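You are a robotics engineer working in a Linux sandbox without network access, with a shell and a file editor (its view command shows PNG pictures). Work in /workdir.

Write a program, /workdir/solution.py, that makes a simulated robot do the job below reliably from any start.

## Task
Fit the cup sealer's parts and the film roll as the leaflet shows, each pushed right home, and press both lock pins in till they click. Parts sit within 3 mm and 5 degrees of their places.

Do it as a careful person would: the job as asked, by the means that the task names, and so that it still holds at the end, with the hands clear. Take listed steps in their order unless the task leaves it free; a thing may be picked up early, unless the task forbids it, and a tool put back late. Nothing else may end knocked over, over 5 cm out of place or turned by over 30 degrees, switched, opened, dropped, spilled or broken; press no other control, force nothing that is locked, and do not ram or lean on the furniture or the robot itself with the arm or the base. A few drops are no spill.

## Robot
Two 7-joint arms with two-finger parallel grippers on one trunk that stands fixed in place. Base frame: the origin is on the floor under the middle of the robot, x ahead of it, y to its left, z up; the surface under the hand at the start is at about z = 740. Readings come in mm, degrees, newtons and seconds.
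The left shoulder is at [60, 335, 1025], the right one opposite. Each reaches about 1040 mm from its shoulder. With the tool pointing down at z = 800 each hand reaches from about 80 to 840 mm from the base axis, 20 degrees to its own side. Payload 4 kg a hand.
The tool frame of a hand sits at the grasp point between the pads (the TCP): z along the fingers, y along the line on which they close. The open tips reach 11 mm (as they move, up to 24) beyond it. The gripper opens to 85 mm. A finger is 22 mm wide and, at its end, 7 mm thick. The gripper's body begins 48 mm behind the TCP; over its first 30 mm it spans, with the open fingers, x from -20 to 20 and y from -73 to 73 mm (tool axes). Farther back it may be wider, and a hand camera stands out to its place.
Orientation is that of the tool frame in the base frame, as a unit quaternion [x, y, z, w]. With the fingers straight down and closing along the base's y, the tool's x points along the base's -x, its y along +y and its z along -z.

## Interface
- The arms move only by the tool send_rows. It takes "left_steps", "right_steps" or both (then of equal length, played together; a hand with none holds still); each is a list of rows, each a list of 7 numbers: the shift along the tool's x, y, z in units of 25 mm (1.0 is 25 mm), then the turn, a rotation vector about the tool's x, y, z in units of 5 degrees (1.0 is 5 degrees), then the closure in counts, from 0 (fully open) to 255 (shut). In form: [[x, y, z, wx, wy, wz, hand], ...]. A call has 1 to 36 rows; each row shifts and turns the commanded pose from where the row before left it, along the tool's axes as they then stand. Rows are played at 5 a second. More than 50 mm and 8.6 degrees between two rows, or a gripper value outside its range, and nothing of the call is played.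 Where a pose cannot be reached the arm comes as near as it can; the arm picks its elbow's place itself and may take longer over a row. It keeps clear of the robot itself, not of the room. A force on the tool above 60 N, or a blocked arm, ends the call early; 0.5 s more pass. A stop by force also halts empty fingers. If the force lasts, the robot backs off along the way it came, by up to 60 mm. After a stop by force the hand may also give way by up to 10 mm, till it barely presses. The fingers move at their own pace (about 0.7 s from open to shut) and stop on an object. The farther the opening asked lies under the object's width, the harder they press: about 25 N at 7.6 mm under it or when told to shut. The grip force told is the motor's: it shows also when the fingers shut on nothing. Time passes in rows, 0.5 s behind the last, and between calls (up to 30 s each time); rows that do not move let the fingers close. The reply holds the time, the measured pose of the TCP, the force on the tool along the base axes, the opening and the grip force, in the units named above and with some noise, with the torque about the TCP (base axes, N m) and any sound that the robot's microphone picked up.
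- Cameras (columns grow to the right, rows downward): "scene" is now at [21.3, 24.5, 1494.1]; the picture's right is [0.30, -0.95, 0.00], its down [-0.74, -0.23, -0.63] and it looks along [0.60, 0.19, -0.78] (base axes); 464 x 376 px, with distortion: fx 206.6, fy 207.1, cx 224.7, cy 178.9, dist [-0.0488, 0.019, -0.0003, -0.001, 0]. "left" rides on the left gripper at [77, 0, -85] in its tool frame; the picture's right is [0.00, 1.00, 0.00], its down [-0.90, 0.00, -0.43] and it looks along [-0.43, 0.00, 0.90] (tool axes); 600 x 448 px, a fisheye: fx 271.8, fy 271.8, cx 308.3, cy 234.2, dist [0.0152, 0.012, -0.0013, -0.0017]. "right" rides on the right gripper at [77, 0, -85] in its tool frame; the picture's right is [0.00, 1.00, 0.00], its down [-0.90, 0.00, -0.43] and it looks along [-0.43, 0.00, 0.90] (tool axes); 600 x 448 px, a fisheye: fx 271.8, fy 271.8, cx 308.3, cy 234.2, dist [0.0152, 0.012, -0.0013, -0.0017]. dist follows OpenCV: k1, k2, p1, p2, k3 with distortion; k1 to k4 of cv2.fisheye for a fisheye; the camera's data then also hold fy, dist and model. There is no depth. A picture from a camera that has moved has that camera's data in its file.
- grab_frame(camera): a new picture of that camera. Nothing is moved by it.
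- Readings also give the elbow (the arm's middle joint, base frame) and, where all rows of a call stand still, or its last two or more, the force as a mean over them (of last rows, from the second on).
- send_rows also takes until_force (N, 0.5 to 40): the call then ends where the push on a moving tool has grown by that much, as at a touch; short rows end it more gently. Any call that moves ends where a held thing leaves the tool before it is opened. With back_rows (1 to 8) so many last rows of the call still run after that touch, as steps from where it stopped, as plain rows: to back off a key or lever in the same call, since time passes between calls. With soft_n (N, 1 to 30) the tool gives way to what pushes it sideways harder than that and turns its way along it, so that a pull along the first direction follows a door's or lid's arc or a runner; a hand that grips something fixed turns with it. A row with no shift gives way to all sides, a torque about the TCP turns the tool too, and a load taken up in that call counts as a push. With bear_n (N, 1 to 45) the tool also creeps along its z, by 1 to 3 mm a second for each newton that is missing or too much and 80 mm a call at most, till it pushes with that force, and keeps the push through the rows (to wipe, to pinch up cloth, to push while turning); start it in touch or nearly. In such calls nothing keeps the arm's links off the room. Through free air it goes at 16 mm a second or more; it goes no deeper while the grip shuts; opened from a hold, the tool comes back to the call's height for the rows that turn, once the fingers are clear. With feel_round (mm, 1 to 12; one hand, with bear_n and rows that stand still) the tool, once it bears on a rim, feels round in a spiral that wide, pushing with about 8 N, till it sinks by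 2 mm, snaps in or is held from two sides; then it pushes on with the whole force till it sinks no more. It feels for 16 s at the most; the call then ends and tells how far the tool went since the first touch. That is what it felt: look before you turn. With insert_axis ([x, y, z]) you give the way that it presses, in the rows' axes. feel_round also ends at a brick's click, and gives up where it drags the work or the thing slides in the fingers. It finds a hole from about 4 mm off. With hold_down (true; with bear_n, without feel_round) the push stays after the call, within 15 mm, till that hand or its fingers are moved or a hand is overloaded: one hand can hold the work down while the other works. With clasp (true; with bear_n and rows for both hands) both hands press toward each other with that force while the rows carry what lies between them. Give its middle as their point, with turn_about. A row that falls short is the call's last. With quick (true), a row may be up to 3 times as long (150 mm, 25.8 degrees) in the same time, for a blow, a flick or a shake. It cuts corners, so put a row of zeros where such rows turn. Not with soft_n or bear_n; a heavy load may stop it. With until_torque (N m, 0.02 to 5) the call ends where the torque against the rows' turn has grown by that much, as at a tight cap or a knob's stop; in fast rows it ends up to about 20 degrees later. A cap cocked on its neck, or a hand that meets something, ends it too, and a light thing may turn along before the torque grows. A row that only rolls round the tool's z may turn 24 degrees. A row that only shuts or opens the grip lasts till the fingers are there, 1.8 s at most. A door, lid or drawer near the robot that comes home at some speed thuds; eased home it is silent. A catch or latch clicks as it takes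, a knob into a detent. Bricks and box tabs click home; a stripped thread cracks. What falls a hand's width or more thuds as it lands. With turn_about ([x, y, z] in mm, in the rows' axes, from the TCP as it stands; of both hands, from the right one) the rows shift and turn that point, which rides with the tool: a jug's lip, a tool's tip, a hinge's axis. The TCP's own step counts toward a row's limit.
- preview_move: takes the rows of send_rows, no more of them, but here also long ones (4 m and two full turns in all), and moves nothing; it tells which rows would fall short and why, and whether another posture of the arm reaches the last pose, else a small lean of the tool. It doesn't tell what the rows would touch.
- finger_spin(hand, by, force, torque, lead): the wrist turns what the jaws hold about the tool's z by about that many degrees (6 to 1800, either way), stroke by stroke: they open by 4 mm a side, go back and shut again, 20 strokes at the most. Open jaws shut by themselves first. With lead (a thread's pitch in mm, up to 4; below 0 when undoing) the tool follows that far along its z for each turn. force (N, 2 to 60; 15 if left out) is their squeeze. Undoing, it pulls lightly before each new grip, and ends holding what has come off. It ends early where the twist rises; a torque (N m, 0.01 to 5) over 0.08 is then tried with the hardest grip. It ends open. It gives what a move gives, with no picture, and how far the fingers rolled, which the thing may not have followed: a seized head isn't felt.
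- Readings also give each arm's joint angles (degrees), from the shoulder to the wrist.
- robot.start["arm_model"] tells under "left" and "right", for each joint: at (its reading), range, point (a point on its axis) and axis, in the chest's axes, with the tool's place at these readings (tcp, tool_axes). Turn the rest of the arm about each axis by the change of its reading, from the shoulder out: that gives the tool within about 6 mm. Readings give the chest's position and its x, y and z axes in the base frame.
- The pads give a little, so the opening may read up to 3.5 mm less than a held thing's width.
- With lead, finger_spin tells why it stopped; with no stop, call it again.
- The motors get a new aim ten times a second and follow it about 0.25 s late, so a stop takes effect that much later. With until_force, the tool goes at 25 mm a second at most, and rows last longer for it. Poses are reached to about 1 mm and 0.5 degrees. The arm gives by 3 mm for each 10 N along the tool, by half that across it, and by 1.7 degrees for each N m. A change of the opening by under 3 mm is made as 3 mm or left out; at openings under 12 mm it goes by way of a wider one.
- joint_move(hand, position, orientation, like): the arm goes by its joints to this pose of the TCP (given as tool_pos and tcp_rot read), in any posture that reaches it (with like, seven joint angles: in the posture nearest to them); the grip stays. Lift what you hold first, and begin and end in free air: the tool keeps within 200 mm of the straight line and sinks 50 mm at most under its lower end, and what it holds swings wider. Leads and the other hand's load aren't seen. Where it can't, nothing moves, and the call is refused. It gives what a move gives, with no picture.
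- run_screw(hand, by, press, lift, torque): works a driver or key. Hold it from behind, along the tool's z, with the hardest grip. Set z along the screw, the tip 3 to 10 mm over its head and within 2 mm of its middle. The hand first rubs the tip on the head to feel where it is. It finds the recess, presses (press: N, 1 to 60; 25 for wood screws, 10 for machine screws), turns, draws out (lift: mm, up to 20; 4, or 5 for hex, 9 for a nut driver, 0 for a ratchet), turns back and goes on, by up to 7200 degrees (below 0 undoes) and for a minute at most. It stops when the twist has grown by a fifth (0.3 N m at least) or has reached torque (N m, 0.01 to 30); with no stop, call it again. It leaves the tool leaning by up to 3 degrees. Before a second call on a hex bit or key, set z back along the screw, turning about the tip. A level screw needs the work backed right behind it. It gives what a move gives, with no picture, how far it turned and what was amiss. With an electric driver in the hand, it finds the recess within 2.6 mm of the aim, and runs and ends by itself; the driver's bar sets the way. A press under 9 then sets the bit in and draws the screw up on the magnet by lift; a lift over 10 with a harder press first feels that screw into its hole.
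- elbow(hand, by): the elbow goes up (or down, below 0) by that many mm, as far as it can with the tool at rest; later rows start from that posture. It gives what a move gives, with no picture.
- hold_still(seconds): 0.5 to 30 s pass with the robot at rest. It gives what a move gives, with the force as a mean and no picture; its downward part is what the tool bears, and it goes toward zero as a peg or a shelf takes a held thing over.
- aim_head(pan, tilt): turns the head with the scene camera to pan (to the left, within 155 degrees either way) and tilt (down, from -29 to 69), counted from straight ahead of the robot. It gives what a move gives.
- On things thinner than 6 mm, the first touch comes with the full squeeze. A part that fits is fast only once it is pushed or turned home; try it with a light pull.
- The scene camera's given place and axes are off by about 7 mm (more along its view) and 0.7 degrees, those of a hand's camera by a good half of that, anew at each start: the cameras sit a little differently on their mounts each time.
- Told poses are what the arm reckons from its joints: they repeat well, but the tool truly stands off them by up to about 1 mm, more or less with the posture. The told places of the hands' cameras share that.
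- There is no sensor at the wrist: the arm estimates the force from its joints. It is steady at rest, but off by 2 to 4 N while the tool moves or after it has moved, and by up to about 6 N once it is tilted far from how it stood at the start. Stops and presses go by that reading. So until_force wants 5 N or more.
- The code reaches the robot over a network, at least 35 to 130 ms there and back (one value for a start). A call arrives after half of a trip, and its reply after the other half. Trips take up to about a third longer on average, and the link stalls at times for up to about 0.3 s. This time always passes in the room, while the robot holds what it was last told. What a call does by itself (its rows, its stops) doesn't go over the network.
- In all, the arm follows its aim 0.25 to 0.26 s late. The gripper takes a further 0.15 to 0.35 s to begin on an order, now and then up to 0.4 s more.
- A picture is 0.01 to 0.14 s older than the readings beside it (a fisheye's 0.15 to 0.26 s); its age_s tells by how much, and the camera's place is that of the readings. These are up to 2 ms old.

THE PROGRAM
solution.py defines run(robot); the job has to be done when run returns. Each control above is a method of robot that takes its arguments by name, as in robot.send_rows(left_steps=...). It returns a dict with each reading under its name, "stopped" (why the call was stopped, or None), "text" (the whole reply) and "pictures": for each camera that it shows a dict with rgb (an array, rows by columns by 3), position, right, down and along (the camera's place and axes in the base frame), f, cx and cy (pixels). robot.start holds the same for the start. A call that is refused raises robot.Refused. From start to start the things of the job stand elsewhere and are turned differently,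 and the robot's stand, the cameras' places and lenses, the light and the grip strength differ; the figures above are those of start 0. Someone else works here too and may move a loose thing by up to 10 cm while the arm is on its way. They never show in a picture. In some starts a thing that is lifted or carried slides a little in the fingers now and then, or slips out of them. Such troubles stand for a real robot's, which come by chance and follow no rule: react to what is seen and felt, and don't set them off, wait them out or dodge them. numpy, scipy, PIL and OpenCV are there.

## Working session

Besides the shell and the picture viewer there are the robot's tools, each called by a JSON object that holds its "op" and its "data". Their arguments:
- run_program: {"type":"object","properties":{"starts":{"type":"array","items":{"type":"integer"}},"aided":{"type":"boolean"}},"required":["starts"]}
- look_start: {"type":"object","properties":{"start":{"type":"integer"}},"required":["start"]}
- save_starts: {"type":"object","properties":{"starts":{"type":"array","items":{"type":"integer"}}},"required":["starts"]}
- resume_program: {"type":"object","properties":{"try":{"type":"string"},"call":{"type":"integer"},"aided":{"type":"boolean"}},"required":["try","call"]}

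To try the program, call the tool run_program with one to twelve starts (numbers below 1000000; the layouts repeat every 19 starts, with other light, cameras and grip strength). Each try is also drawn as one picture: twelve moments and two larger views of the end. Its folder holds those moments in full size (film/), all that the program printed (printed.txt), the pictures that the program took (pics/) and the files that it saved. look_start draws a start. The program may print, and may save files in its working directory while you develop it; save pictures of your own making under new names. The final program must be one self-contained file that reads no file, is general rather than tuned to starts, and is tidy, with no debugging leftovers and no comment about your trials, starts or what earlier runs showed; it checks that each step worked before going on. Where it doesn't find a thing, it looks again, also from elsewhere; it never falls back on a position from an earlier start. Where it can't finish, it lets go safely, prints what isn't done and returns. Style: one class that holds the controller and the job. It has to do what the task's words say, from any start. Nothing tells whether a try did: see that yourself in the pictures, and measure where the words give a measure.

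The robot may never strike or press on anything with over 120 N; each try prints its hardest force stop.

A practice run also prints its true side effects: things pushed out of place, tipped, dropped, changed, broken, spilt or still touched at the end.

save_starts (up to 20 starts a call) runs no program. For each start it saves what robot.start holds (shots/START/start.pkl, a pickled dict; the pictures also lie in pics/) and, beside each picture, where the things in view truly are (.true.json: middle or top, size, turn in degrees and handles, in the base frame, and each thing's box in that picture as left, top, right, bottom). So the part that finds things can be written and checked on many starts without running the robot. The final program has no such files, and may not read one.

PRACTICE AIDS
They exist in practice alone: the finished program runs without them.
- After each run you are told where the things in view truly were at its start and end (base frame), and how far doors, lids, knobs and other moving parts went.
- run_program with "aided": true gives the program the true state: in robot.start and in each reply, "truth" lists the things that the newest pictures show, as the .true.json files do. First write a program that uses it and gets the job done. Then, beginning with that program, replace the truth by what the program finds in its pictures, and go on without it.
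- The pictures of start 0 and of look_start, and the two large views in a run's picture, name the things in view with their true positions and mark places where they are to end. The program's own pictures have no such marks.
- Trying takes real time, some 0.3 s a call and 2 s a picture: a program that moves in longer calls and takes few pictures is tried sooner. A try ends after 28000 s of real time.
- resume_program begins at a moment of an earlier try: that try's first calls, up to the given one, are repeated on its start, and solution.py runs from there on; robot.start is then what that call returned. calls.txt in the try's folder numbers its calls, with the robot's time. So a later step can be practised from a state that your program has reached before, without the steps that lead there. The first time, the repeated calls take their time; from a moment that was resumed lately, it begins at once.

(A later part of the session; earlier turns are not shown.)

```bash
cd /workdir/dev; cat p3_models.py; cat p5_find.py
```

```text
# ---------------------------------------------------------------- the sealer and its parts

# The sealer's frame: on the table under its middle, x to the right as seen from its front, y to its back.
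SPINDLE_X, SPINDLE_Z, SPINDLE_TIP, COLLAR_Y, PIN_Y = 118.0, 240.0, -58.0, 120.0, -40.0
AXLE_X, AXLE_Z, AXLE_TIP, PLATE_Y = 82.0, 156.0, -20.0, 126.0
HOLDER_Y, HOLDER_Z, BASE_Z, RAIL_Z, STOP_Y = -72.0, 138.0, 16.0, 24.0, -14.0
SEALER = [
    box((-110, 110), (-140, 140), (4.7, BASE_Z), RED, 2), box((-110, 110), (-140, 140), (0, 4)),
    box((-150, 150), (PLATE_Y, 140), (141, 280), RED, 2), box((-100.5, 100.5), (PLATE_Y, 140), (BASE_Z, 141), RED, 2),
    box((-51.8, 51.8), (5.7, 124.5), (185.8, 300), RED, 3), box((-43.3, 43.3), (5.3, 5.5), (194.7, 290.7), PALE),
    tube(65.9, (128, HOLDER_Z), 50, PALE, at=(0, HOLDER_Y, 0)), box((-66, 66), (-21, PLATE_Y), (128, HOLDER_Z)),
    box((-65, 65), (-2, PLATE_Y), (BASE_Z, 128)), tube(46, (174, 186), at=(0, 64, 0)),
    tube(13, (-8, 5), axis=1, at=(-10, 0, 240)), box((-14, 14), (65, 108), (300, 315)),
    box((-7, 7), (35, 75), (315, 355)), box((-13, 13), (-8, 48), (335, 398)),
    box((-57, 57), (STOP_Y, -10), (RAIL_Z - 1, RAIL_Z), PALE),
] + [solid for side in (-1, 1) for solid in (
    tube(7.9, (SPINDLE_TIP + 3, COLLAR_Y), 0, ANY, 1, (side * SPINDLE_X, 0, SPINDLE_Z)),
    tube(18, (COLLAR_Y, PLATE_Y), 0, (-1, 0.5, 0.2), 1, (side * SPINDLE_X, 0, SPINDLE_Z)),
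    tube(3.9, (AXLE_TIP + 2.5, PLATE_Y), 0, ANY, 1, (side * AXLE_X, 0, AXLE_Z)),
    box((side * 57.5, side * 61.5), (-132, -2), (RAIL_Z - 1, RAIL_Z), PALE),
    box((side * 50, side * 66), (-58, -21), (128, HOLDER_Z)))]

# A part's frame: under its middle as it stands upright; the pan's handle is at -y, the inner disc has ribs along x.
PARTS = {
    "pan": [box((-56, 56), (-38, 74), (0, 18), DARK, 1.2), box((-19.9, 19.9), (-74, -38), (4, 17), DARK, 1)],
    "ring": [tube(48.5, (0, 10), 45), tube(58, (10, 14), 46, ANY, creases=True), tube(50, (14, 22), 45, ANY, creases=True)],
    "roller": [tube(8.9, (0, 135), 5, ANY, creases=True)],
    "inner disc": [tube(57.8, (0, 5), 8.5, DARK), tube(14, (74.8, 75), 8.5, ANY, creases=True), tube(14, (5, 75), 8.5),
                   tube(36.5, (5, 63), 14), tube(29, (63, 74), 14)],
    "roll": [tube(47.8, (0, 130), 41, ANY), tube(40.8, (129.8, 130.1), 37.8, ANY, creases=True),
             tube(41, (0, 129.8), 37.8, ANY, creases=True)],
    "outer disc": [tube(36.5, (0, 26), 8.5), tube(58, (26, 31), 8.5, BLUE), tube(13, (31, 43), 8.5, BLUE, creases=True)],
    "spool": [tube(40, (0, 4.8), 8.5, YELLOW), tube(22, (4.8, 137), 8.5, YELLOW),
              tube(13, (137, 153), 8.5, YELLOW, creases=True)],
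    "pin": [tube(2.4, (0, 19), 0, ANY), tube(4.2, (19, 30), 0, ANY), tube(8.05, (30, 43.6), 0, ORANGE), tube(6.4, (43.6, 45))],
}

# The leaflet's frame: the middle of its foot, y along the foot, z up along its face.
LEAFLET = [box((0, 2), (-210, 210), (0, 297), ANY), box((2, 25), (-210, 210), (0, 297))]
SHAPES = {**PARTS, "sealer": SEALER, "leaflet": LEAFLET}

# A point of each coloured thing that shows its tint; the roll's is the brown inside of its core.
BADGES = {"sealer": (RED, (0, 64, 300)), "pan": (DARK, (0, 18, 10)), "inner disc": (DARK, (0, 0, 40)),
          "roll": (ORANGE, (0, 0, 125)), "outer disc": (BLUE, (35, 0, 31)), "spool": (YELLOW, (0, 0, 90)),
          "pin": (ORANGE, (0, 0, 38))}


def lying(height, slope=0.0):
    """A round part on its side, its foot's middle at that height and its top sloping down."""
    return [turn(Z, a) @ shift(z=height) @ turn(Y, 90 + slope) for a in range(0, 360, 15)]


# How things stand as a rule, and how they may lie when they have fallen over.
STANDING = {**{kind: [pose()] for kind in PARTS}, "pan": [turn(Z, a) for a in range(0, 360, 8)],
            "sealer": [turn(Z, a) for a in range(0, 360, 10)],
            "leaflet": [turn(Z, a) @ turn(Y, 27) for a in range(-30, 31, 5)]}
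FALLEN = {"pan": [], "ring": [], "roller": lying(8.9), "inner disc": lying(54.7, 19), "roll": lying(47.8),
          "outer disc": [], "spool": lying(39.6, 7.7), "pin": lying(8)}

# The leaflet's steps: the part, its place in the sealer's frame, the way out of there, how far it slides on
# what takes it, the ways in by which it may come (offsets from its place, the last straight before it), and
# how far short of its place it may be let go, to be pushed from there.
Step = namedtuple("Step", "name kind home out travel ways shorts")


def on_shaft(name, kind, x, y, z, tip, shorts=(0,)):
    return Step(name, kind, shift(x, y, z) @ turn(X, 90), -Y, y - tip, [[(0, tip - y - 35, 0), (0, tip - y - 7, 0)]], shorts)


STEPS = [
    Step("drip pan", "pan", shift(0, STOP_Y - 74, BASE_Z), -Y, 25,
         [[start, (0, y, 16), (0, y, 1)] for y in (-25, -9) for start in ((0, -140, 35), (-135, y, 35), (135, y, 35))], (0, 25, 50)),
    Step("cup ring", "ring", shift(0, HOLDER_Y, HOLDER_Z - 10), Z, 10, [[(0, -35, 45), (0, 0, 35), (0, 0, 17)]], (0,)),
    on_shaft("left guide roller", "roller", -AXLE_X, PLATE_Y, AXLE_Z, AXLE_TIP, (0, 40)),
    on_shaft("right guide roller", "roller", AXLE_X, PLATE_Y, AXLE_Z, AXLE_TIP, (0, 40)),
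    on_shaft("inner reel disc", "inner disc", -SPINDLE_X, COLLAR_Y, SPINDLE_Z, SPINDLE_TIP, (0, 45, 90)),
    on_shaft("film roll", "roll", -SPINDLE_X, COLLAR_Y - 5, SPINDLE_Z, SPINDLE_TIP, (0, 12, 25)),
    on_shaft("outer reel disc", "outer disc", -SPINDLE_X, COLLAR_Y - 109, SPINDLE_Z, SPINDLE_TIP, (0, 20)),
    on_shaft("take-up spool", "spool", SPINDLE_X, COLLAR_Y, SPINDLE_Z, SPINDLE_TIP, (0, 40)),
] + [Step(name, "pin", shift(x, PIN_Y, SPINDLE_Z - 13.5), Z, 21.5, [[(0, -25, 62), (0, 0, 42), (0, 0, 26.5)]], (0, 5))
     for name, x in (("left lock pin", -SPINDLE_X), ("right lock pin", SPINDLE_X))]


def approaches(step):
    """A step's ways in, each with how far short the part is let go and how little that is liked."""
    for short in step.shorts:
        for way in np.array(step.ways, float):
            yield way + step.out * max(short - step.out @ way[-1], 0), short, 20 * (short > 0) + short / 5


# The tool's pose in a part's frame, the part's width there, the opening to come with, how little it is liked,
# and its hold (see Load).
Grasp = namedtuple("Grasp", "pose width opening cost hold")


def slack_grip(grasp):
    """The opening with which the fingers let go."""
    return (grasp.width + grasp.opening) / 2


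def grasps_at(place, span, width, margin, tilts, deep=24):
    """Grasps along the y of a place, the pads' tips covering a span of its z; tilts maps leans to their costs."""
    pad = np.array([(x, 0, finger_tip(width) - d) for x in np.linspace(-11, 11, 12) for d in np.linspace(0, deep, 13)])
    found = []
    for tilt, cost in tilts.items():
        for flip in (0, 180):
            lean = turn(Y, tilt) @ turn(X, 180) @ turn(Z, flip)
            x, _, z = carry(lean, pad).T
            lift = span[0] - z.min()
            touch, down = z + lift <= span[1], -lean[2, :3]
            found.append(Grasp(place @ shift(-x[touch].mean(), 0, lift) @ lean, width, width + margin, cost,
                               aimed(pad[touch].mean(0), down, cross(Y, down))))
    return found


def rib_pinch(tilts):
    """Grasps on the inner disc's rib, the pads clear of its hub."""
    found = grasps_at(pose(), (46, 70), 4, 16, tilts)
    corners = np.array([(x, 0, finger_tip(4)) for x in (-11, 11)])
    return [g._replace(pose=shift(16.5 - carry(g.pose, corners)[:, 0].min()) @ g.pose) for g in found]


def sidelong(grasps, wanted):
    """Dislikes the grasps in which the hand's camera looks more nearly along the part than wanted."""
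    slants = [angle(carry(grasp.pose, CAMERA_MOUNT[:3, 3]) - grasp.pose[:3, 3], Z) for grasp in grasps]
    return [grasp._replace(cost=grasp.cost + 2 * max(wanted - slant, 0)) for grasp, slant in zip(grasps, slants) if slant > 18]


GRASPS = {
    "pan": grasps_at(shift(y=-58) @ turn(Z, -90), (2.5, 17), 40, 20, {-10: 15, 0: 10, 12: 5, 18: 0, 25: 0, 35: 0, 45: 10})
    + [grasp for side in (-1, 1) for grasp in grasps_at(shift(side * 36, -36.5), (5, 18), 3, 14, {side * 35: 40, side * 50: 45})],
    "ring": grasps_at(shift(y=46.8), (15, 22), 6.4, 17, {0: 0, 12: 10, -12: 10}),
    "roller": sidelong(grasps_at(pose(), (113, 135), 17.7, 18, {10: 5, 20: 0, 30: 0, 40: 0, 65: 10}, 20), 40),
    "inner disc": rib_pinch({15: 5, 30: 0, 45: 0, 60: 10}),
    "roll": grasps_at(shift(y=41.2), (100, 130), 13.2, 28, {t: abs(t) / 3 for t in (-35, -25, -15, 15, 25, 35)}, 37),
    "outer disc": grasps_at(pose(), (32, 43), 26, 20, {0: 0, 15: 3, 30: 10, 45: 25}),
    "spool": grasps_at(pose(), (100, 135), 44, 22, {30: 10, 45: 0, 60: 0, 75: 10}, 30),
    "pin": sidelong(grasps_at(pose(), (30, 45), 16, 20, {0: 0, 15: 0, 30: 5, 45: 15}), 55)
    + grasps_at(pose(), (21, 45), 16, 8, {60: 80, 75: 55, 90: 30, 105: 35}, 10),
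}
SPINS = {kind: range(0, 360, {"pan": 360, "inner disc": 60}.get(kind, 20)) for kind in PARTS}
FIT_SPINS = {kind: range(0, 360, {"pan": 360, "roller": 10}.get(kind, 15)) for kind in PARTS}


def pushes_at(place, top, opening, tilts):
    """Like grasps, but with the tips, which stay at that opening, set on the face at the top of a place's z."""
    return grasps_at(place, (top, top + 1), opening, 0, {tilt: abs(tilt) / 3 for tilt in tilts})


PUSHES = {
    "pan": pushes_at(shift(z=13) @ turn(Z, 90) @ turn(Y, -90), 74, 0, (50, 60, 70)),
    "ring": pushes_at(pose(), 22, 85, (0, 15)),
    "roller": pushes_at(pose(), 135, 12.6, (15, 25, 35, 45)),
    "inner disc": pushes_at(pose(), 75, 21, (20, 35, 50, 65)),
    "roll": pushes_at(pose(), 130, 78, (0, 20, 35, 50, 65)),
    "outer disc": pushes_at(pose(), 31, 50, (0, 15, 30, 45)),
    "spool": pushes_at(pose(), 137, 31, (0, 15, 30, 45)),
    "pin": pushes_at(pose(), 45, 0, (0, 12, 25)),
}
HOOKS = pushes_at(pose(), 0, 0, (0, 12))

# The wide open fingers in the tool's frame: their pads show how a hand's camera sits.
OPEN_FINGERS = [solid for side in (-1, 1) for solid in (
    box((-9.15, 10.1), (side * 41.9, side * 50.15), (-28, 8.95), DARK), box((-8, 8), (side * 49, side * 56), (-30, 2)),
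    box((-19, 19), (side * 35, side * 75), (-60, -30)))]


def lowest(kind, T):
    """The height of a part's lowest point."""
    balls = balls_of(PARTS[kind])
    flat = abs(T[2, 2]) > 0.9
    return min(carry(T, [s.middle + side * s.half[2] * Z for s in PARTS[kind] for side in (-1, 1)])[:, 2]) if flat \
        else min(carry(T, balls[:, :3])[:, 2] - balls[:, 3])

    def overview(self, spot):
        """A picture of the table by each hand, from high above a spot on its side."""
        views = []
        for hand, side in zip(HANDS, (1, -1)):
            goals = [aimed((spot[0] - back, side * spot[1], HIGH), heading(0, rise), -X) for back in (0, 60) for rise in (-80, -90)]
            if self.reach_any(hand, goals, (0, 15, 20, 30)):
                views.append(self.picture(hand))
            self.park(hand)
        return views

    # ---- finding things

    def survey(self):
        """Finds the sealer, the leaflet and the parts, and measures how the hands' cameras sit."""
        views, spots = [self.first_views[hand] for hand in HANDS], list(OVERVIEWS)
        self.unseen = [([box(*TABLE, (TABLE_Z, HIGH - 70))], pose())]
        for hand in HANDS:
            self.nudge(hand, Z * max(HIGH - self.tool(hand)[2, 3], 0), 20)
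        while spots and not self.fixtures:
            views += self.overview(spots.pop(0))
            if self.sealer is None:
                self.find_sealer(views)
            if self.sealer is not None:
                self.fixtures = [(LEAFLET, found.pose) for found in self.find("leaflet", views, STANDING["leaflet"], 10)[:1]]
        if self.sealer is None:
            raise RuntimeError("the sealer is not to be seen")
        self.unseen = [([box(*TABLE, (TABLE_Z, TABLE_Z + 155))], pose())]
        self.sealer, self.mounts, _ = self.fit_mounts(views + self.circle_sealer(), self.sealer)
        self.unseen = []
        self.find_parts(views)
        self.look_for_missing(views[-2:], spots)

    def look_for_missing(self, views, spots):
        """As long as parts are missing, seeks them in the pictures together with new ones from spot after spot."""
        new = []
        for spot in spots:
            if self.missing():
                new = new[-2:] + self.overview(spot)
                self.find_parts(views + new)

    def sealer_guesses(self, views):
        poses = scan(views, [self.eye(view) for view in views], SEALER, BADGES["sealer"], STANDING["sealer"],
                     grid((280, 850), (-400, 400), TABLE_Z, 12), 12)
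        return distinct(poses, 3, 25, 40)

    def find_sealer(self, views):
        fits = [self.fit_mounts(views, T) for T in self.sealer_guesses(views + [self.first_views["scene"]])]
        if fits and max(fit[2] for fit in fits) > 0.45:
            self.sealer, self.mounts, _ = max(fits, key=lambda fit: fit[2])

    def fit_sealer(self, views, guess, sigma, reaches, load=()):
        sights = [Sight(v, SEALER, lambda x, v=v: (self.eye(v), guess @ twist(x)), self.machine()[1:] + list(load)) for v in views]
        return fit_outlines(sights, sigma, reaches)

    def find_sealer_again(self):
        for hand in HANDS:
            self.park(hand)
        views = self.overview(OVERVIEWS[1]) + self.overview(OVERVIEWS[0])
        fits = [(self.fit_sealer(views, T, (12, 12, 0.01, 0.01, 0.01, 5), (14, 12, 8, 5, 3, 2)), T)
                for T in [self.sealer] + self.sealer_guesses(views)]
        fit, guess = max(fits, key=lambda one: agreement(one[0]))
        if agreement(fit) < 0.4:
            raise RuntimeError("the sealer is not to be seen")
        self.sealer, self.sealer_state = guess @ twist(fit.x), "checked"

    def circle_sealer(self):
        """Near pictures of the sealer by each hand, from several sides and with the camera turned various ways."""
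        views, middle = [], carry(self.sealer, (0, -10, 170))
        front = np.clip(np.degrees(np.arctan2(-self.sealer[1, 1], -self.sealer[0, 1])) % 360, 120, 240)
        for hand, side in zip(HANDS, (1, -1)):
            for azimuth, rise, distance, rolls in ((front - 30 * side, 65, 330, range(0, 360, 45)), (front, 45, 300, (90, 270)),
                                                   (front - 60 * side, 30, 280, (0, 180))):
                views.append(self.view_from(hand, middle, heading(azimuth, rise), distance, rolls))
            self.park(hand)
        return [view for view in views if view]

    def fit_mounts(self, views, sealer):
        """The sealer's pose and the cameras' mounts that fit pictures taken with open fingers, and how well."""
        def mount(x, camera):
            return twist(x[6:12] if camera == "left" else x[12:18])

        sights = [Sight(v, SEALER, lambda x, v=v: (v.pose @ mount(x, v.camera), sealer @ twist(x[:6])), ()) for v in views]
        sigma = [12, 12, 2, 0.03, 0.03, 5] + 2 * [4, 4, 4, 0.5, 0.5, 0.5]
        fit = fit_outlines(sights, sigma, (14, 12, 8, 5, 3))
        sights += [Sight(v._replace(balls=v.balls[:0]), OPEN_FINGERS,
                         lambda x, v=v: (CAMERA_MOUNT @ mount(x, v.camera), pose()), ()) for v in views]
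        fit = fit_outlines(sights, sigma, (8, 5, 3, 2, 2), fit.x)
        mounts = {**self.mounts, **{hand: mount(fit.x, hand) for hand in HANDS}}
        return sealer @ twist(fit.x[:6]), mounts, agreement(fit, slice(len(views)))

    def missing(self):
        """The kinds of the parts whose whereabouts are not known, once for each part."""
        kinds = [step.kind for step in STEPS]
        for thing in self.loose + list(self.fitted.values()) + [held for held in self.held.values() if held]:
            kinds.remove(thing.kind)
        return kinds

    def find_parts(self, views, area=TABLE):
        """Adds the missing parts that the pictures show to the loose ones; the plainest are sought first."""
        for kind in ("spool", "outer disc", "pan", "inner disc", "pin", "roll", "ring", "roller"):
            found, step = [], 3 if kind in ("pin", "roller") else 4
            for attitudes in (STANDING[kind], FALLEN[kind]):
                if attitudes and sum(thing.clear > 0.6 for thing in found) < self.missing().count(kind):
                    found += self.find(kind, views, attitudes, step, area)
            for thing in sorted(found, key=lambda thing: -thing.clear):
                if kind in self.missing() and not self.overlaps(thing):
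                    self.loose.append(thing)

    def overlaps(self, thing):
        twin = any(np.linalg.norm((other.pose - thing.pose)[:3, 3]) < 25 for other in self.loose)
        return twin or self.tool_room(balls_of(SHAPES[thing.kind]), thing.pose[None], self.bodies(), 0)[0] < -5

    def find(self, kind, views, attitudes, step, area=TABLE):
        """The things of a kind that the pictures show in one of the attitudes, the clearest first."""
        places = grid(*area, TABLE_Z + 3, step)
        places = places[clearance(np.insert(places + 8 * Z, 3, 0, 1)[:, None], self.bodies()) > 0]
        poses = scan(views, [self.eye(view) for view in views], SHAPES[kind], BADGES.get(kind), attitudes, places, step)
        found = []
        for T in distinct([T for T in poses[:60] if not self.overlaps(SimpleNamespace(kind=kind, pose=T))], 6, 14, 45):
            thing = SimpleNamespace(kind=kind, pose=T)
            thing.pose, fit = self.refine(thing, SHAPES[kind], views, (6, 4, 3, 2))
            thing.clear = agreement(fit) - 0.12 * sum(old.kind == kind and np.linalg.norm((old.pose - thing.pose)[:3, 3]) < 12
                                                      for old in self.rejected)
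            if thing.clear > (0.3 if kind == "pin" else 0.4 if kind in BADGES else 0.5):
                found.append(thing)
        found.sort(key=lambda thing: -thing.clear)
        return [a for i, a in enumerate(found) if all(np.linalg.norm(a.pose[:3, 3] - b.pose[:3, 3]) > 12 for b in found[:i])]

    def refine(self, thing, solids, views, reaches, drop=0.0, height_sigma=2.5, tilt_sigma=0.4):
        """Fits a thing that rests on the table, lowered by drop, to the pictures; gives its pose and the fit."""
        def place(x):
            return pose(thing.pose[:3, 3] - drop * Z) @ twist(x) @ pose(axes=thing.pose[:3, :3])

        others = self.bodies(thing)
        sights = [Sight(v, solids, lambda x, v=v: (self.eye(v), place(x)), others) for v in views]
        turns = thing.kind == "pan" or thing.pose[2, 2] < 0.95
        fit = fit_outlines(sights, (8, 8, height_sigma, tilt_sigma, tilt_sigma, 6 if turns else 0.01), reaches)
        T = place(fit.x)
        if thing.kind == "inner disc" and not turns:
            T = T @ turn(Z, rib_turn(views, [self.eye(view) for view in views], T))
        return T, fit
```

```bash
cd /workdir/dev; cat p4_job.py
```

```text
# ---------------------------------------------------------------- the controller and the job

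TABLE = ((190, 930), (-620, 640))
ROBOT_BODY = [tube(35, (700, 1600), at=(-70, 0, 0))] + [tube(55, (700, 1090), at=(60, y, 0)) for y in (-335, 335)]
KEEP_OUT = [box((620, 1300), (-700, 700), (1500, 1900)), box((950, 1300), (-1200, 1200), (700, 1900)),
            box((-700, 1300), (-1200, -850), (700, 1900)), box((-700, 1300), (850, 1200), (700, 1900))]  # shelves and walls
HIGH = 1215.0  # hands at this height clear all that stands on the table
LIFT_OFF = 18.0  # how far the opened fingers draw back along a part's z before they are clear of it
SLIDE_PUSH, PIN_PUSH = 8.0, 26.0  # newtons; a sideways push much over the first shifts the sealer
OVERVIEWS = ((390, 350), (300, 160), (450, 520), (500, 240))
PROBES = [(0, 0, 0)] * 2 + [r * heading(a) for r in (1, 2) for a in range(0, 360, 60 // r)]
Plan = namedtuple("Plan", "cost thing hand grasp spin posture")


class SealerAssembly:
    """Finds the sealer and its parts, plans the arms' moves among them, and fits one part after the other."""

    def __init__(self, robot):
        self.robot, self.now = robot, robot.start
        chest = pose(self.now["chest position"], np.transpose(self.now["chest axes"]))
        self.arms = {hand: arm_from(self.now["arm_model"][hand], chest) for hand in HANDS}
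        self.closure = dict.fromkeys(HANDS, 0)
        self.parked = {hand: self.joints(hand) for hand in HANDS}
        self.first_views = {camera: self.view_at(camera, taken) for camera, taken in self.now["pictures"].items()}
        self.mounts = {camera: pose() for camera in HANDS + ("scene",)}  # from the cameras' told poses to their true ones
        self.held = dict.fromkeys(HANDS)  # a thing with its pose in the tool's frame
        self.sealer = None
        self.sealer_state = "known"  # or "doubtful" when it may have been shifted, or "checked" after a new look
        self.sealer_turned = self.clicked = self.regripped = False
        self.unseen = []  # the space in which things may stand that are not found yet
        self.fixtures = []
        self.loose = []
        self.rejected = []  # sightings of parts that a nearer look did not bear out
        self.bumps = {hand: np.zeros((0, 7)) for hand in HANDS}  # postures in which an arm met something unforeseen
        self.fitted = {}  # for a step's name, its part with its pose in the sealer's frame
        self.random = np.random.default_rng(0)

    # ---- readings and plain moves

    def joints(self, hand):
        return np.array(self.now[hand + "_joint angles"], float)

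    def tool(self, hand):
        return pose(self.now[hand + "_tool_pos"], Rotation.from_quat(self.now[hand + "_tcp_rot"]).as_matrix())

    def opening(self, hand):
        return float(np.clip(self.now[hand + "_opening"], 0, 85.4))

    def force(self, hand):
        return np.array(self.now[hand + "_contact_force"], float)

    def call(self, control, **arguments):
        self.now = getattr(self.robot, control)(**arguments)
        self.clicked |= any(sound in str(self.now.get("heard")) for sound in ("snap", "click"))
        for hand, held in self.held.items():
            if held and self.opening(hand) < max(held.width - 5, 0.45 * held.width):
                self.held[hand] = None
                raise RuntimeError(f"the {held.kind} slipped out of the {hand} hand")
        return self.now["stopped"]

    def play(self, hand, poses, **options):
        """Leads the tool through the poses, a row for each; tells why it was stopped, if it was."""
        chain_of_poses = [self.tool(hand)] + list(poses)
        rows = [[*(untwist(inverse(A) @ B) / (25, 25, 25, 5, 5, 5)).tolist(), self.closure[hand]]
                for A, B in zip(chain_of_poses, chain_of_poses[1:])]
        for i in range(0, len(rows), 36):
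            if self.call("send_rows", **{hand + "_steps": rows[i:i + 36]}, **options):
                return self.now["stopped"]
        return None

    def glide(self, hand, goal, step=18.0, **options):
        return self.play(hand, line(self.tool(hand), goal, step, step / 3), **options)

    def nudge(self, hand, offset, step=10.0, **options):
        return self.glide(hand, pose(offset) @ self.tool(hand), step, **options)

    def settle_at(self, hand, goal):
        """Goes to a pose that should lie in free air, and takes up what the arm falls short of it."""
        stops = 0
        for _ in range(4):
            miss = untwist(inverse(self.tool(hand)) @ goal)
            if np.linalg.norm(miss[:3]) < 0.3 and np.linalg.norm(miss[3:]) < 0.2:
                return
            stops += bool(self.glide(hand, goal, 6, until_force=9))
            if stops > 1:
                raise RuntimeError(f"the {hand} hand met something on its way")

    def set_grip(self, hand, opening):
        self.closure[hand] = int(np.clip(round(255 * (1 - opening / 85.4)), 0, 255))
        self.play(hand, [self.tool(hand)])

    # ---- what is in the way

    def bodies(self, without=None):
        """All that stands on the table, as solids with their poses."""
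        things = [(PARTS[thing.kind], thing.pose) for thing in self.loose if thing is not without]
        return self.fixtures + things + self.machine(without)

    def machine(self, without=None):
        if self.sealer is None:
            return []
        return [(SEALER, self.sealer)] + [(PARTS[part.kind], self.sealer @ part.pose)
                                          for part in self.fitted.values() if part is not without]

    def robot_bodies(self, hand, parked=False):
        """The room, the robot's stand and the arm that is not this hand's, where it is or where it parks."""
        other = HANDS[hand == "left"]
        points, _, T = (a[0] for a in joint_frames(self.arms[other], self.parked[other] if parked else self.joints(other)))
        limbs = ((points[1], points[3], 60), (points[3], points[5], 55), (points[5], points[6], 55),
                 (points[6], T[:3, 3] + 10 * T[:3, 2], 95))
        arm = [([tube(r, (-35, np.linalg.norm(b - a) + 20))], aimed(a, b - a, unit((3, 8, 1)))) for a, b, r in limbs]
        return arm + [(ROBOT_BODY, pose())] + [([solid], pose()) for solid in KEEP_OUT]

    def arm_room(self, hand, q, parked=False):
        """The room that postures leave between the arm's links, the things, the table and the robot itself."""
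        points, _, T = joint_frames(self.arms[hand], q)
        links, wrist = link_balls(points), carry_balls(T, WRIST_BALLS)
        room = np.minimum(clearance(links, self.bodies() + self.unseen), (links[..., 2] - links[..., 3]).min(1) - TABLE_Z - 15)
        outer = np.concatenate([links[:, 10:], wrist], 1)
        robot = self.robot_bodies(hand, parked)
        room = np.minimum(room, clearance(np.concatenate([links[:, 3:10], outer], 1), robot, 50) - 10)
        upper, outer = links[:, :5, None], outer[:, None, 6:]
        own = np.linalg.norm(upper[..., :3] - outer[..., :3], axis=-1) - upper[..., 3] - outer[..., 3]
        bumped = 3 * np.abs(q[:, None] - self.bumps[hand]).max(2).min(1, initial=90) - 20
        return np.min([room, own.min((1, 2)) - 10, bumped], 0)

    def tool_room(self, balls, poses, bodies, floor=TABLE_Z + 10):
        if not len(poses):
            return np.zeros(poses.shape[:-2])
        balls = carry_balls(poses.reshape(-1, 4, 4), balls)
        room = np.minimum(clearance(balls, bodies), (balls[..., 2] - balls[..., 3]).min(1) - floor)
        return room.reshape(poses.shape[:-2])

    def balls(self, hand):
        """A hand and what it holds, in the tool's frame."""
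        balls, held = hand_balls(self.opening(hand)), self.held[hand]
        return np.vstack([balls, carry_balls(held.pose[None], balls_of(PARTS[held.kind]))[0]]) if held else balls

    def room(self, hand, q):
        """The room that postures leave round the arm, the hand and what it holds."""
        T = joint_frames(self.arms[hand], q)[2]
        room = self.tool_room(self.balls(hand), T, self.bodies() + self.unseen + self.robot_bodies(hand), TABLE_Z)
        return np.minimum(room, self.arm_room(hand, q))

    # ---- planning the arms' moves

    def postures_for(self, hand, paths):
        """For paths of the tool (n, m, 4, 4): the best posture to begin each in, and its cost (inf for none)."""
        arm = self.arms[hand]
        best, costs = np.zeros((len(paths), 7)), np.full(len(paths), np.inf)
        if not len(paths):
            return best, costs
        index, first = postures(arm, paths[:, 0])
        q, room, spare = first, np.full(len(first), 40.0), np.full(len(first), 15.0)
        for k in range(paths.shape[1]):
            if not len(q):
                return best, costs
            q, miss = follow(arm, q, paths[index, k])
            room, spare = np.minimum(room, self.arm_room(hand, q, True)), np.minimum(spare, slack(arm, q))
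            keep = (miss < 3) & (room > 10) & (spare > 0) & (np.abs(q[:, 3]) > 20) & (np.abs(q - first).max(1) < 70)
            index, first, q, room, spare = (a[keep] for a in (index, first, q, room, spare))
        cost = (np.abs(first - self.joints(hand)) @ (0.08, 0.08, 0.07, 0.05, 0.05, 0.05, 0.06) + 0.8 * (40 - room)
                + (15 - spare) + 0.04 * (1450 - joint_frames(arm, q)[0][:, 3, 2]))
        for i in np.argsort(-cost):
            best[index[i]], costs[index[i]] = first[i], cost[i]
        return best, costs

    def route(self, hand, goal, margin):
        """Postures by which the arm gets to a posture, straight from one to the next; None if none are found."""
        arm, ends = self.arms[hand], np.array([self.joints(hand), goal])
        end_room = self.room(hand, ends)

        def free(q):
            need = (end_room - 2 + 0.7 * np.abs(q[:, None] - ends).max(2)).min(1)
            return self.room(hand, q) >= np.minimum(need, margin)

        def clear(a, b):
            """Which straight legs are free, tried at ever finer spacing."""
            good, length = np.ones(len(a), bool), np.abs(b - a).max(1)
            for parts in 2 ** np.arange(1, 9):
                i = np.flatnonzero(good & (length > parts))
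                if len(i):
                    q = a[i, None] + (np.arange(1, parts, 2) / parts)[:, None] * (b - a)[i, None]
                    good[i] = free(q.reshape(-1, 7)).reshape(len(i), -1).all(1)
            return good

        def apart(a, b):
            return np.linalg.norm((a[:, None] - b) * (1, 1, 0.8, 0.8, 0.6, 0.6, 0.4), axis=2)

        ways, tried = [[[end]] for end in ends], set()
        for _ in range(10):
            tips = [np.array([way[-1] for way in tree]) for tree in ways]
            spent = [np.array([sum(apart(a[None], b[None])[0, 0] + 10 for a, b in zip(way, way[1:])) for way in tree])
                     for tree in ways]
            total = spent[0][:, None] + spent[1] + 1.5 * apart(*tips)
            pairs = [p for p in zip(*np.unravel_index(np.argsort(total, None), total.shape)) if p not in tried][:150]
            tried.update(pairs)
            for few in (np.array(pairs[k:k + 25]) for k in range(0, len(pairs), 25)):
                for i, j in few[clear(tips[0][few[:, 0]], tips[1][few[:, 1]])][:1]:
                    return (ways[0][i] + ways[1][j][::-1])[1:]
            for tree, own, far in zip(ways, tips, tips[::-1]):
                parents = self.random.integers(len(own), size=48)
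                q = own[parents]
                offsets = self.random.normal(0, 45, (24, 3)) + (-10, 0, 70)
                goals = np.array([pose(offset) for offset in offsets]) @ joint_frames(arm, q[:24])[2]
                toward = far[self.random.integers(len(far), size=24)] - q[24:]
                q = np.vstack([follow(arm, q[:24], goals, 3)[0],
                               q[24:] + toward * self.random.random((24, 7)) * 0.6 + self.random.normal(0, 10, (24, 7))])
                keep = np.flatnonzero((slack(arm, q) > -4) & (np.abs(q[:, 3]) > 15) & (self.room(hand, q) > margin + 5))
                tree += [tree[parents[i]] + [q[i]] for i in keep[clear(own[parents[keep]], q[keep])]]
        return None

    def travel(self, hand, goal):
        """Takes the arm to a posture round all that is in the way; tells whether it got there."""
        for _ in range(3):
            way = self.route(hand, goal, 20) or self.route(hand, goal, 10)
            if way is None:
                return False
            if all(self.swing(hand, q) for q in way):
                return True
        return False

    def swing(self, hand, goal, leg=45.0):
        """Goes straight to a posture in legs of some degrees, and in shorter ones where the robot refuses those."""
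        start = self.joints(hand)
        length = np.abs(goal - start).max()
        for q in np.linspace(start, goal, int(length / leg) + 2)[1:]:
            T = joint_frames(self.arms[hand], q)[2][0]
            try:
                self.call("joint_move", hand=hand, position=T[:3, 3].tolist(), like=q.tolist(),
                          orientation=Rotation.from_matrix(T[:3, :3]).as_quat().tolist())
            except self.robot.Refused:
                if min(leg, length) < 8 or not self.swing(hand, q, min(leg, length) / 2):
                    return False
            ahead = q - self.joints(hand)
            if self.now["stopped"]:
                self.bumps[hand] = np.vstack([self.bumps[hand], q - ahead * max(1 - 14 / (np.abs(ahead).max() + 1e-6), 0)])
            if self.now["stopped"] or np.abs(ahead).max() > 15:
                return False
        return True

    def reach_any(self, hand, goals, costs=0.0):
        """Takes the tool to the best of the poses that it can get to."""
        goals = np.array(goals)
        bodies = self.bodies() + self.unseen + self.robot_bodies(hand)
        free = self.tool_room(hand_balls(self.opening(hand)), goals, bodies) > 25
        q, cost = self.postures_for(hand, goals[free][:, None])
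        cost = cost + np.broadcast_to(costs, len(goals))[free]
        return any(np.isfinite(cost[i]) and self.travel(hand, q[i]) for i in np.argsort(cost)[:3])

    def park(self, hand):
        """Takes a hand up and out to its side."""
        side = 1 if hand == "left" else -1
        if side * self.tool(hand)[1, 3] < 480 or self.tool(hand)[2, 3] < HIGH - 20:
            goals = [aimed((x, side * y, HIGH), -Z, heading(a)) for x, y in ((330, 560), (420, 520)) for a in range(0, 360, 45)]
            if not self.reach_any(hand, goals):
                raise RuntimeError(f"the {hand} hand finds no way out to the side")
        self.parked[hand] = self.joints(hand)

    # ---- looking

    def picture(self, camera):
        self.call("hold_still", seconds=0.5)
        return self.view_at(camera, self.robot.grab_frame(camera=camera)["pictures"][camera])

    def view_at(self, camera, taken):
        balls = []
        for hand in HANDS:
            near = np.vstack([finger_balls(self.opening(hand)), PALM_BALLS]) + (0, 0, 0, 2)
            balls.append(carry_balls(self.tool(hand)[None], near if hand == camera else np.vstack([near, WRIST_BALLS]))[0])
            balls.append(link_balls(joint_frames(self.arms[hand], self.joints(hand))[0])[0, :16 if hand == camera else 20])
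        return view_of(camera, taken, np.vstack(balls), self.tool(camera)[:3, 3] if camera in HANDS else None)

    def eye(self, view):
        return view.pose @ self.mounts[view.camera]

    def view_from(self, hand, target, way, distance, rolls=range(0, 360, 45)):
        """A picture of a point, taken from about that way and distance; None if the hand can't get there."""
        goals, costs = [], []
        across = unit(cross(way, Z) + 1e-3 * X)
        for lean, cost in ((0, 0), (0.25 * Z, 15), (0.25 * across, 20), (-0.25 * across, 20), (0.6 * Z, 35)):
            for roll in rolls:
                back = unit(unit(way) + lean)
                goals.append(aimed(target + distance * back, -back, across) @ turn(Z, roll) @ turn(X, -12)
                             @ inverse(CAMERA_MOUNT))
                costs.append(cost)
        return self.picture(hand) if self.reach_any(hand, goals, costs) else None
```

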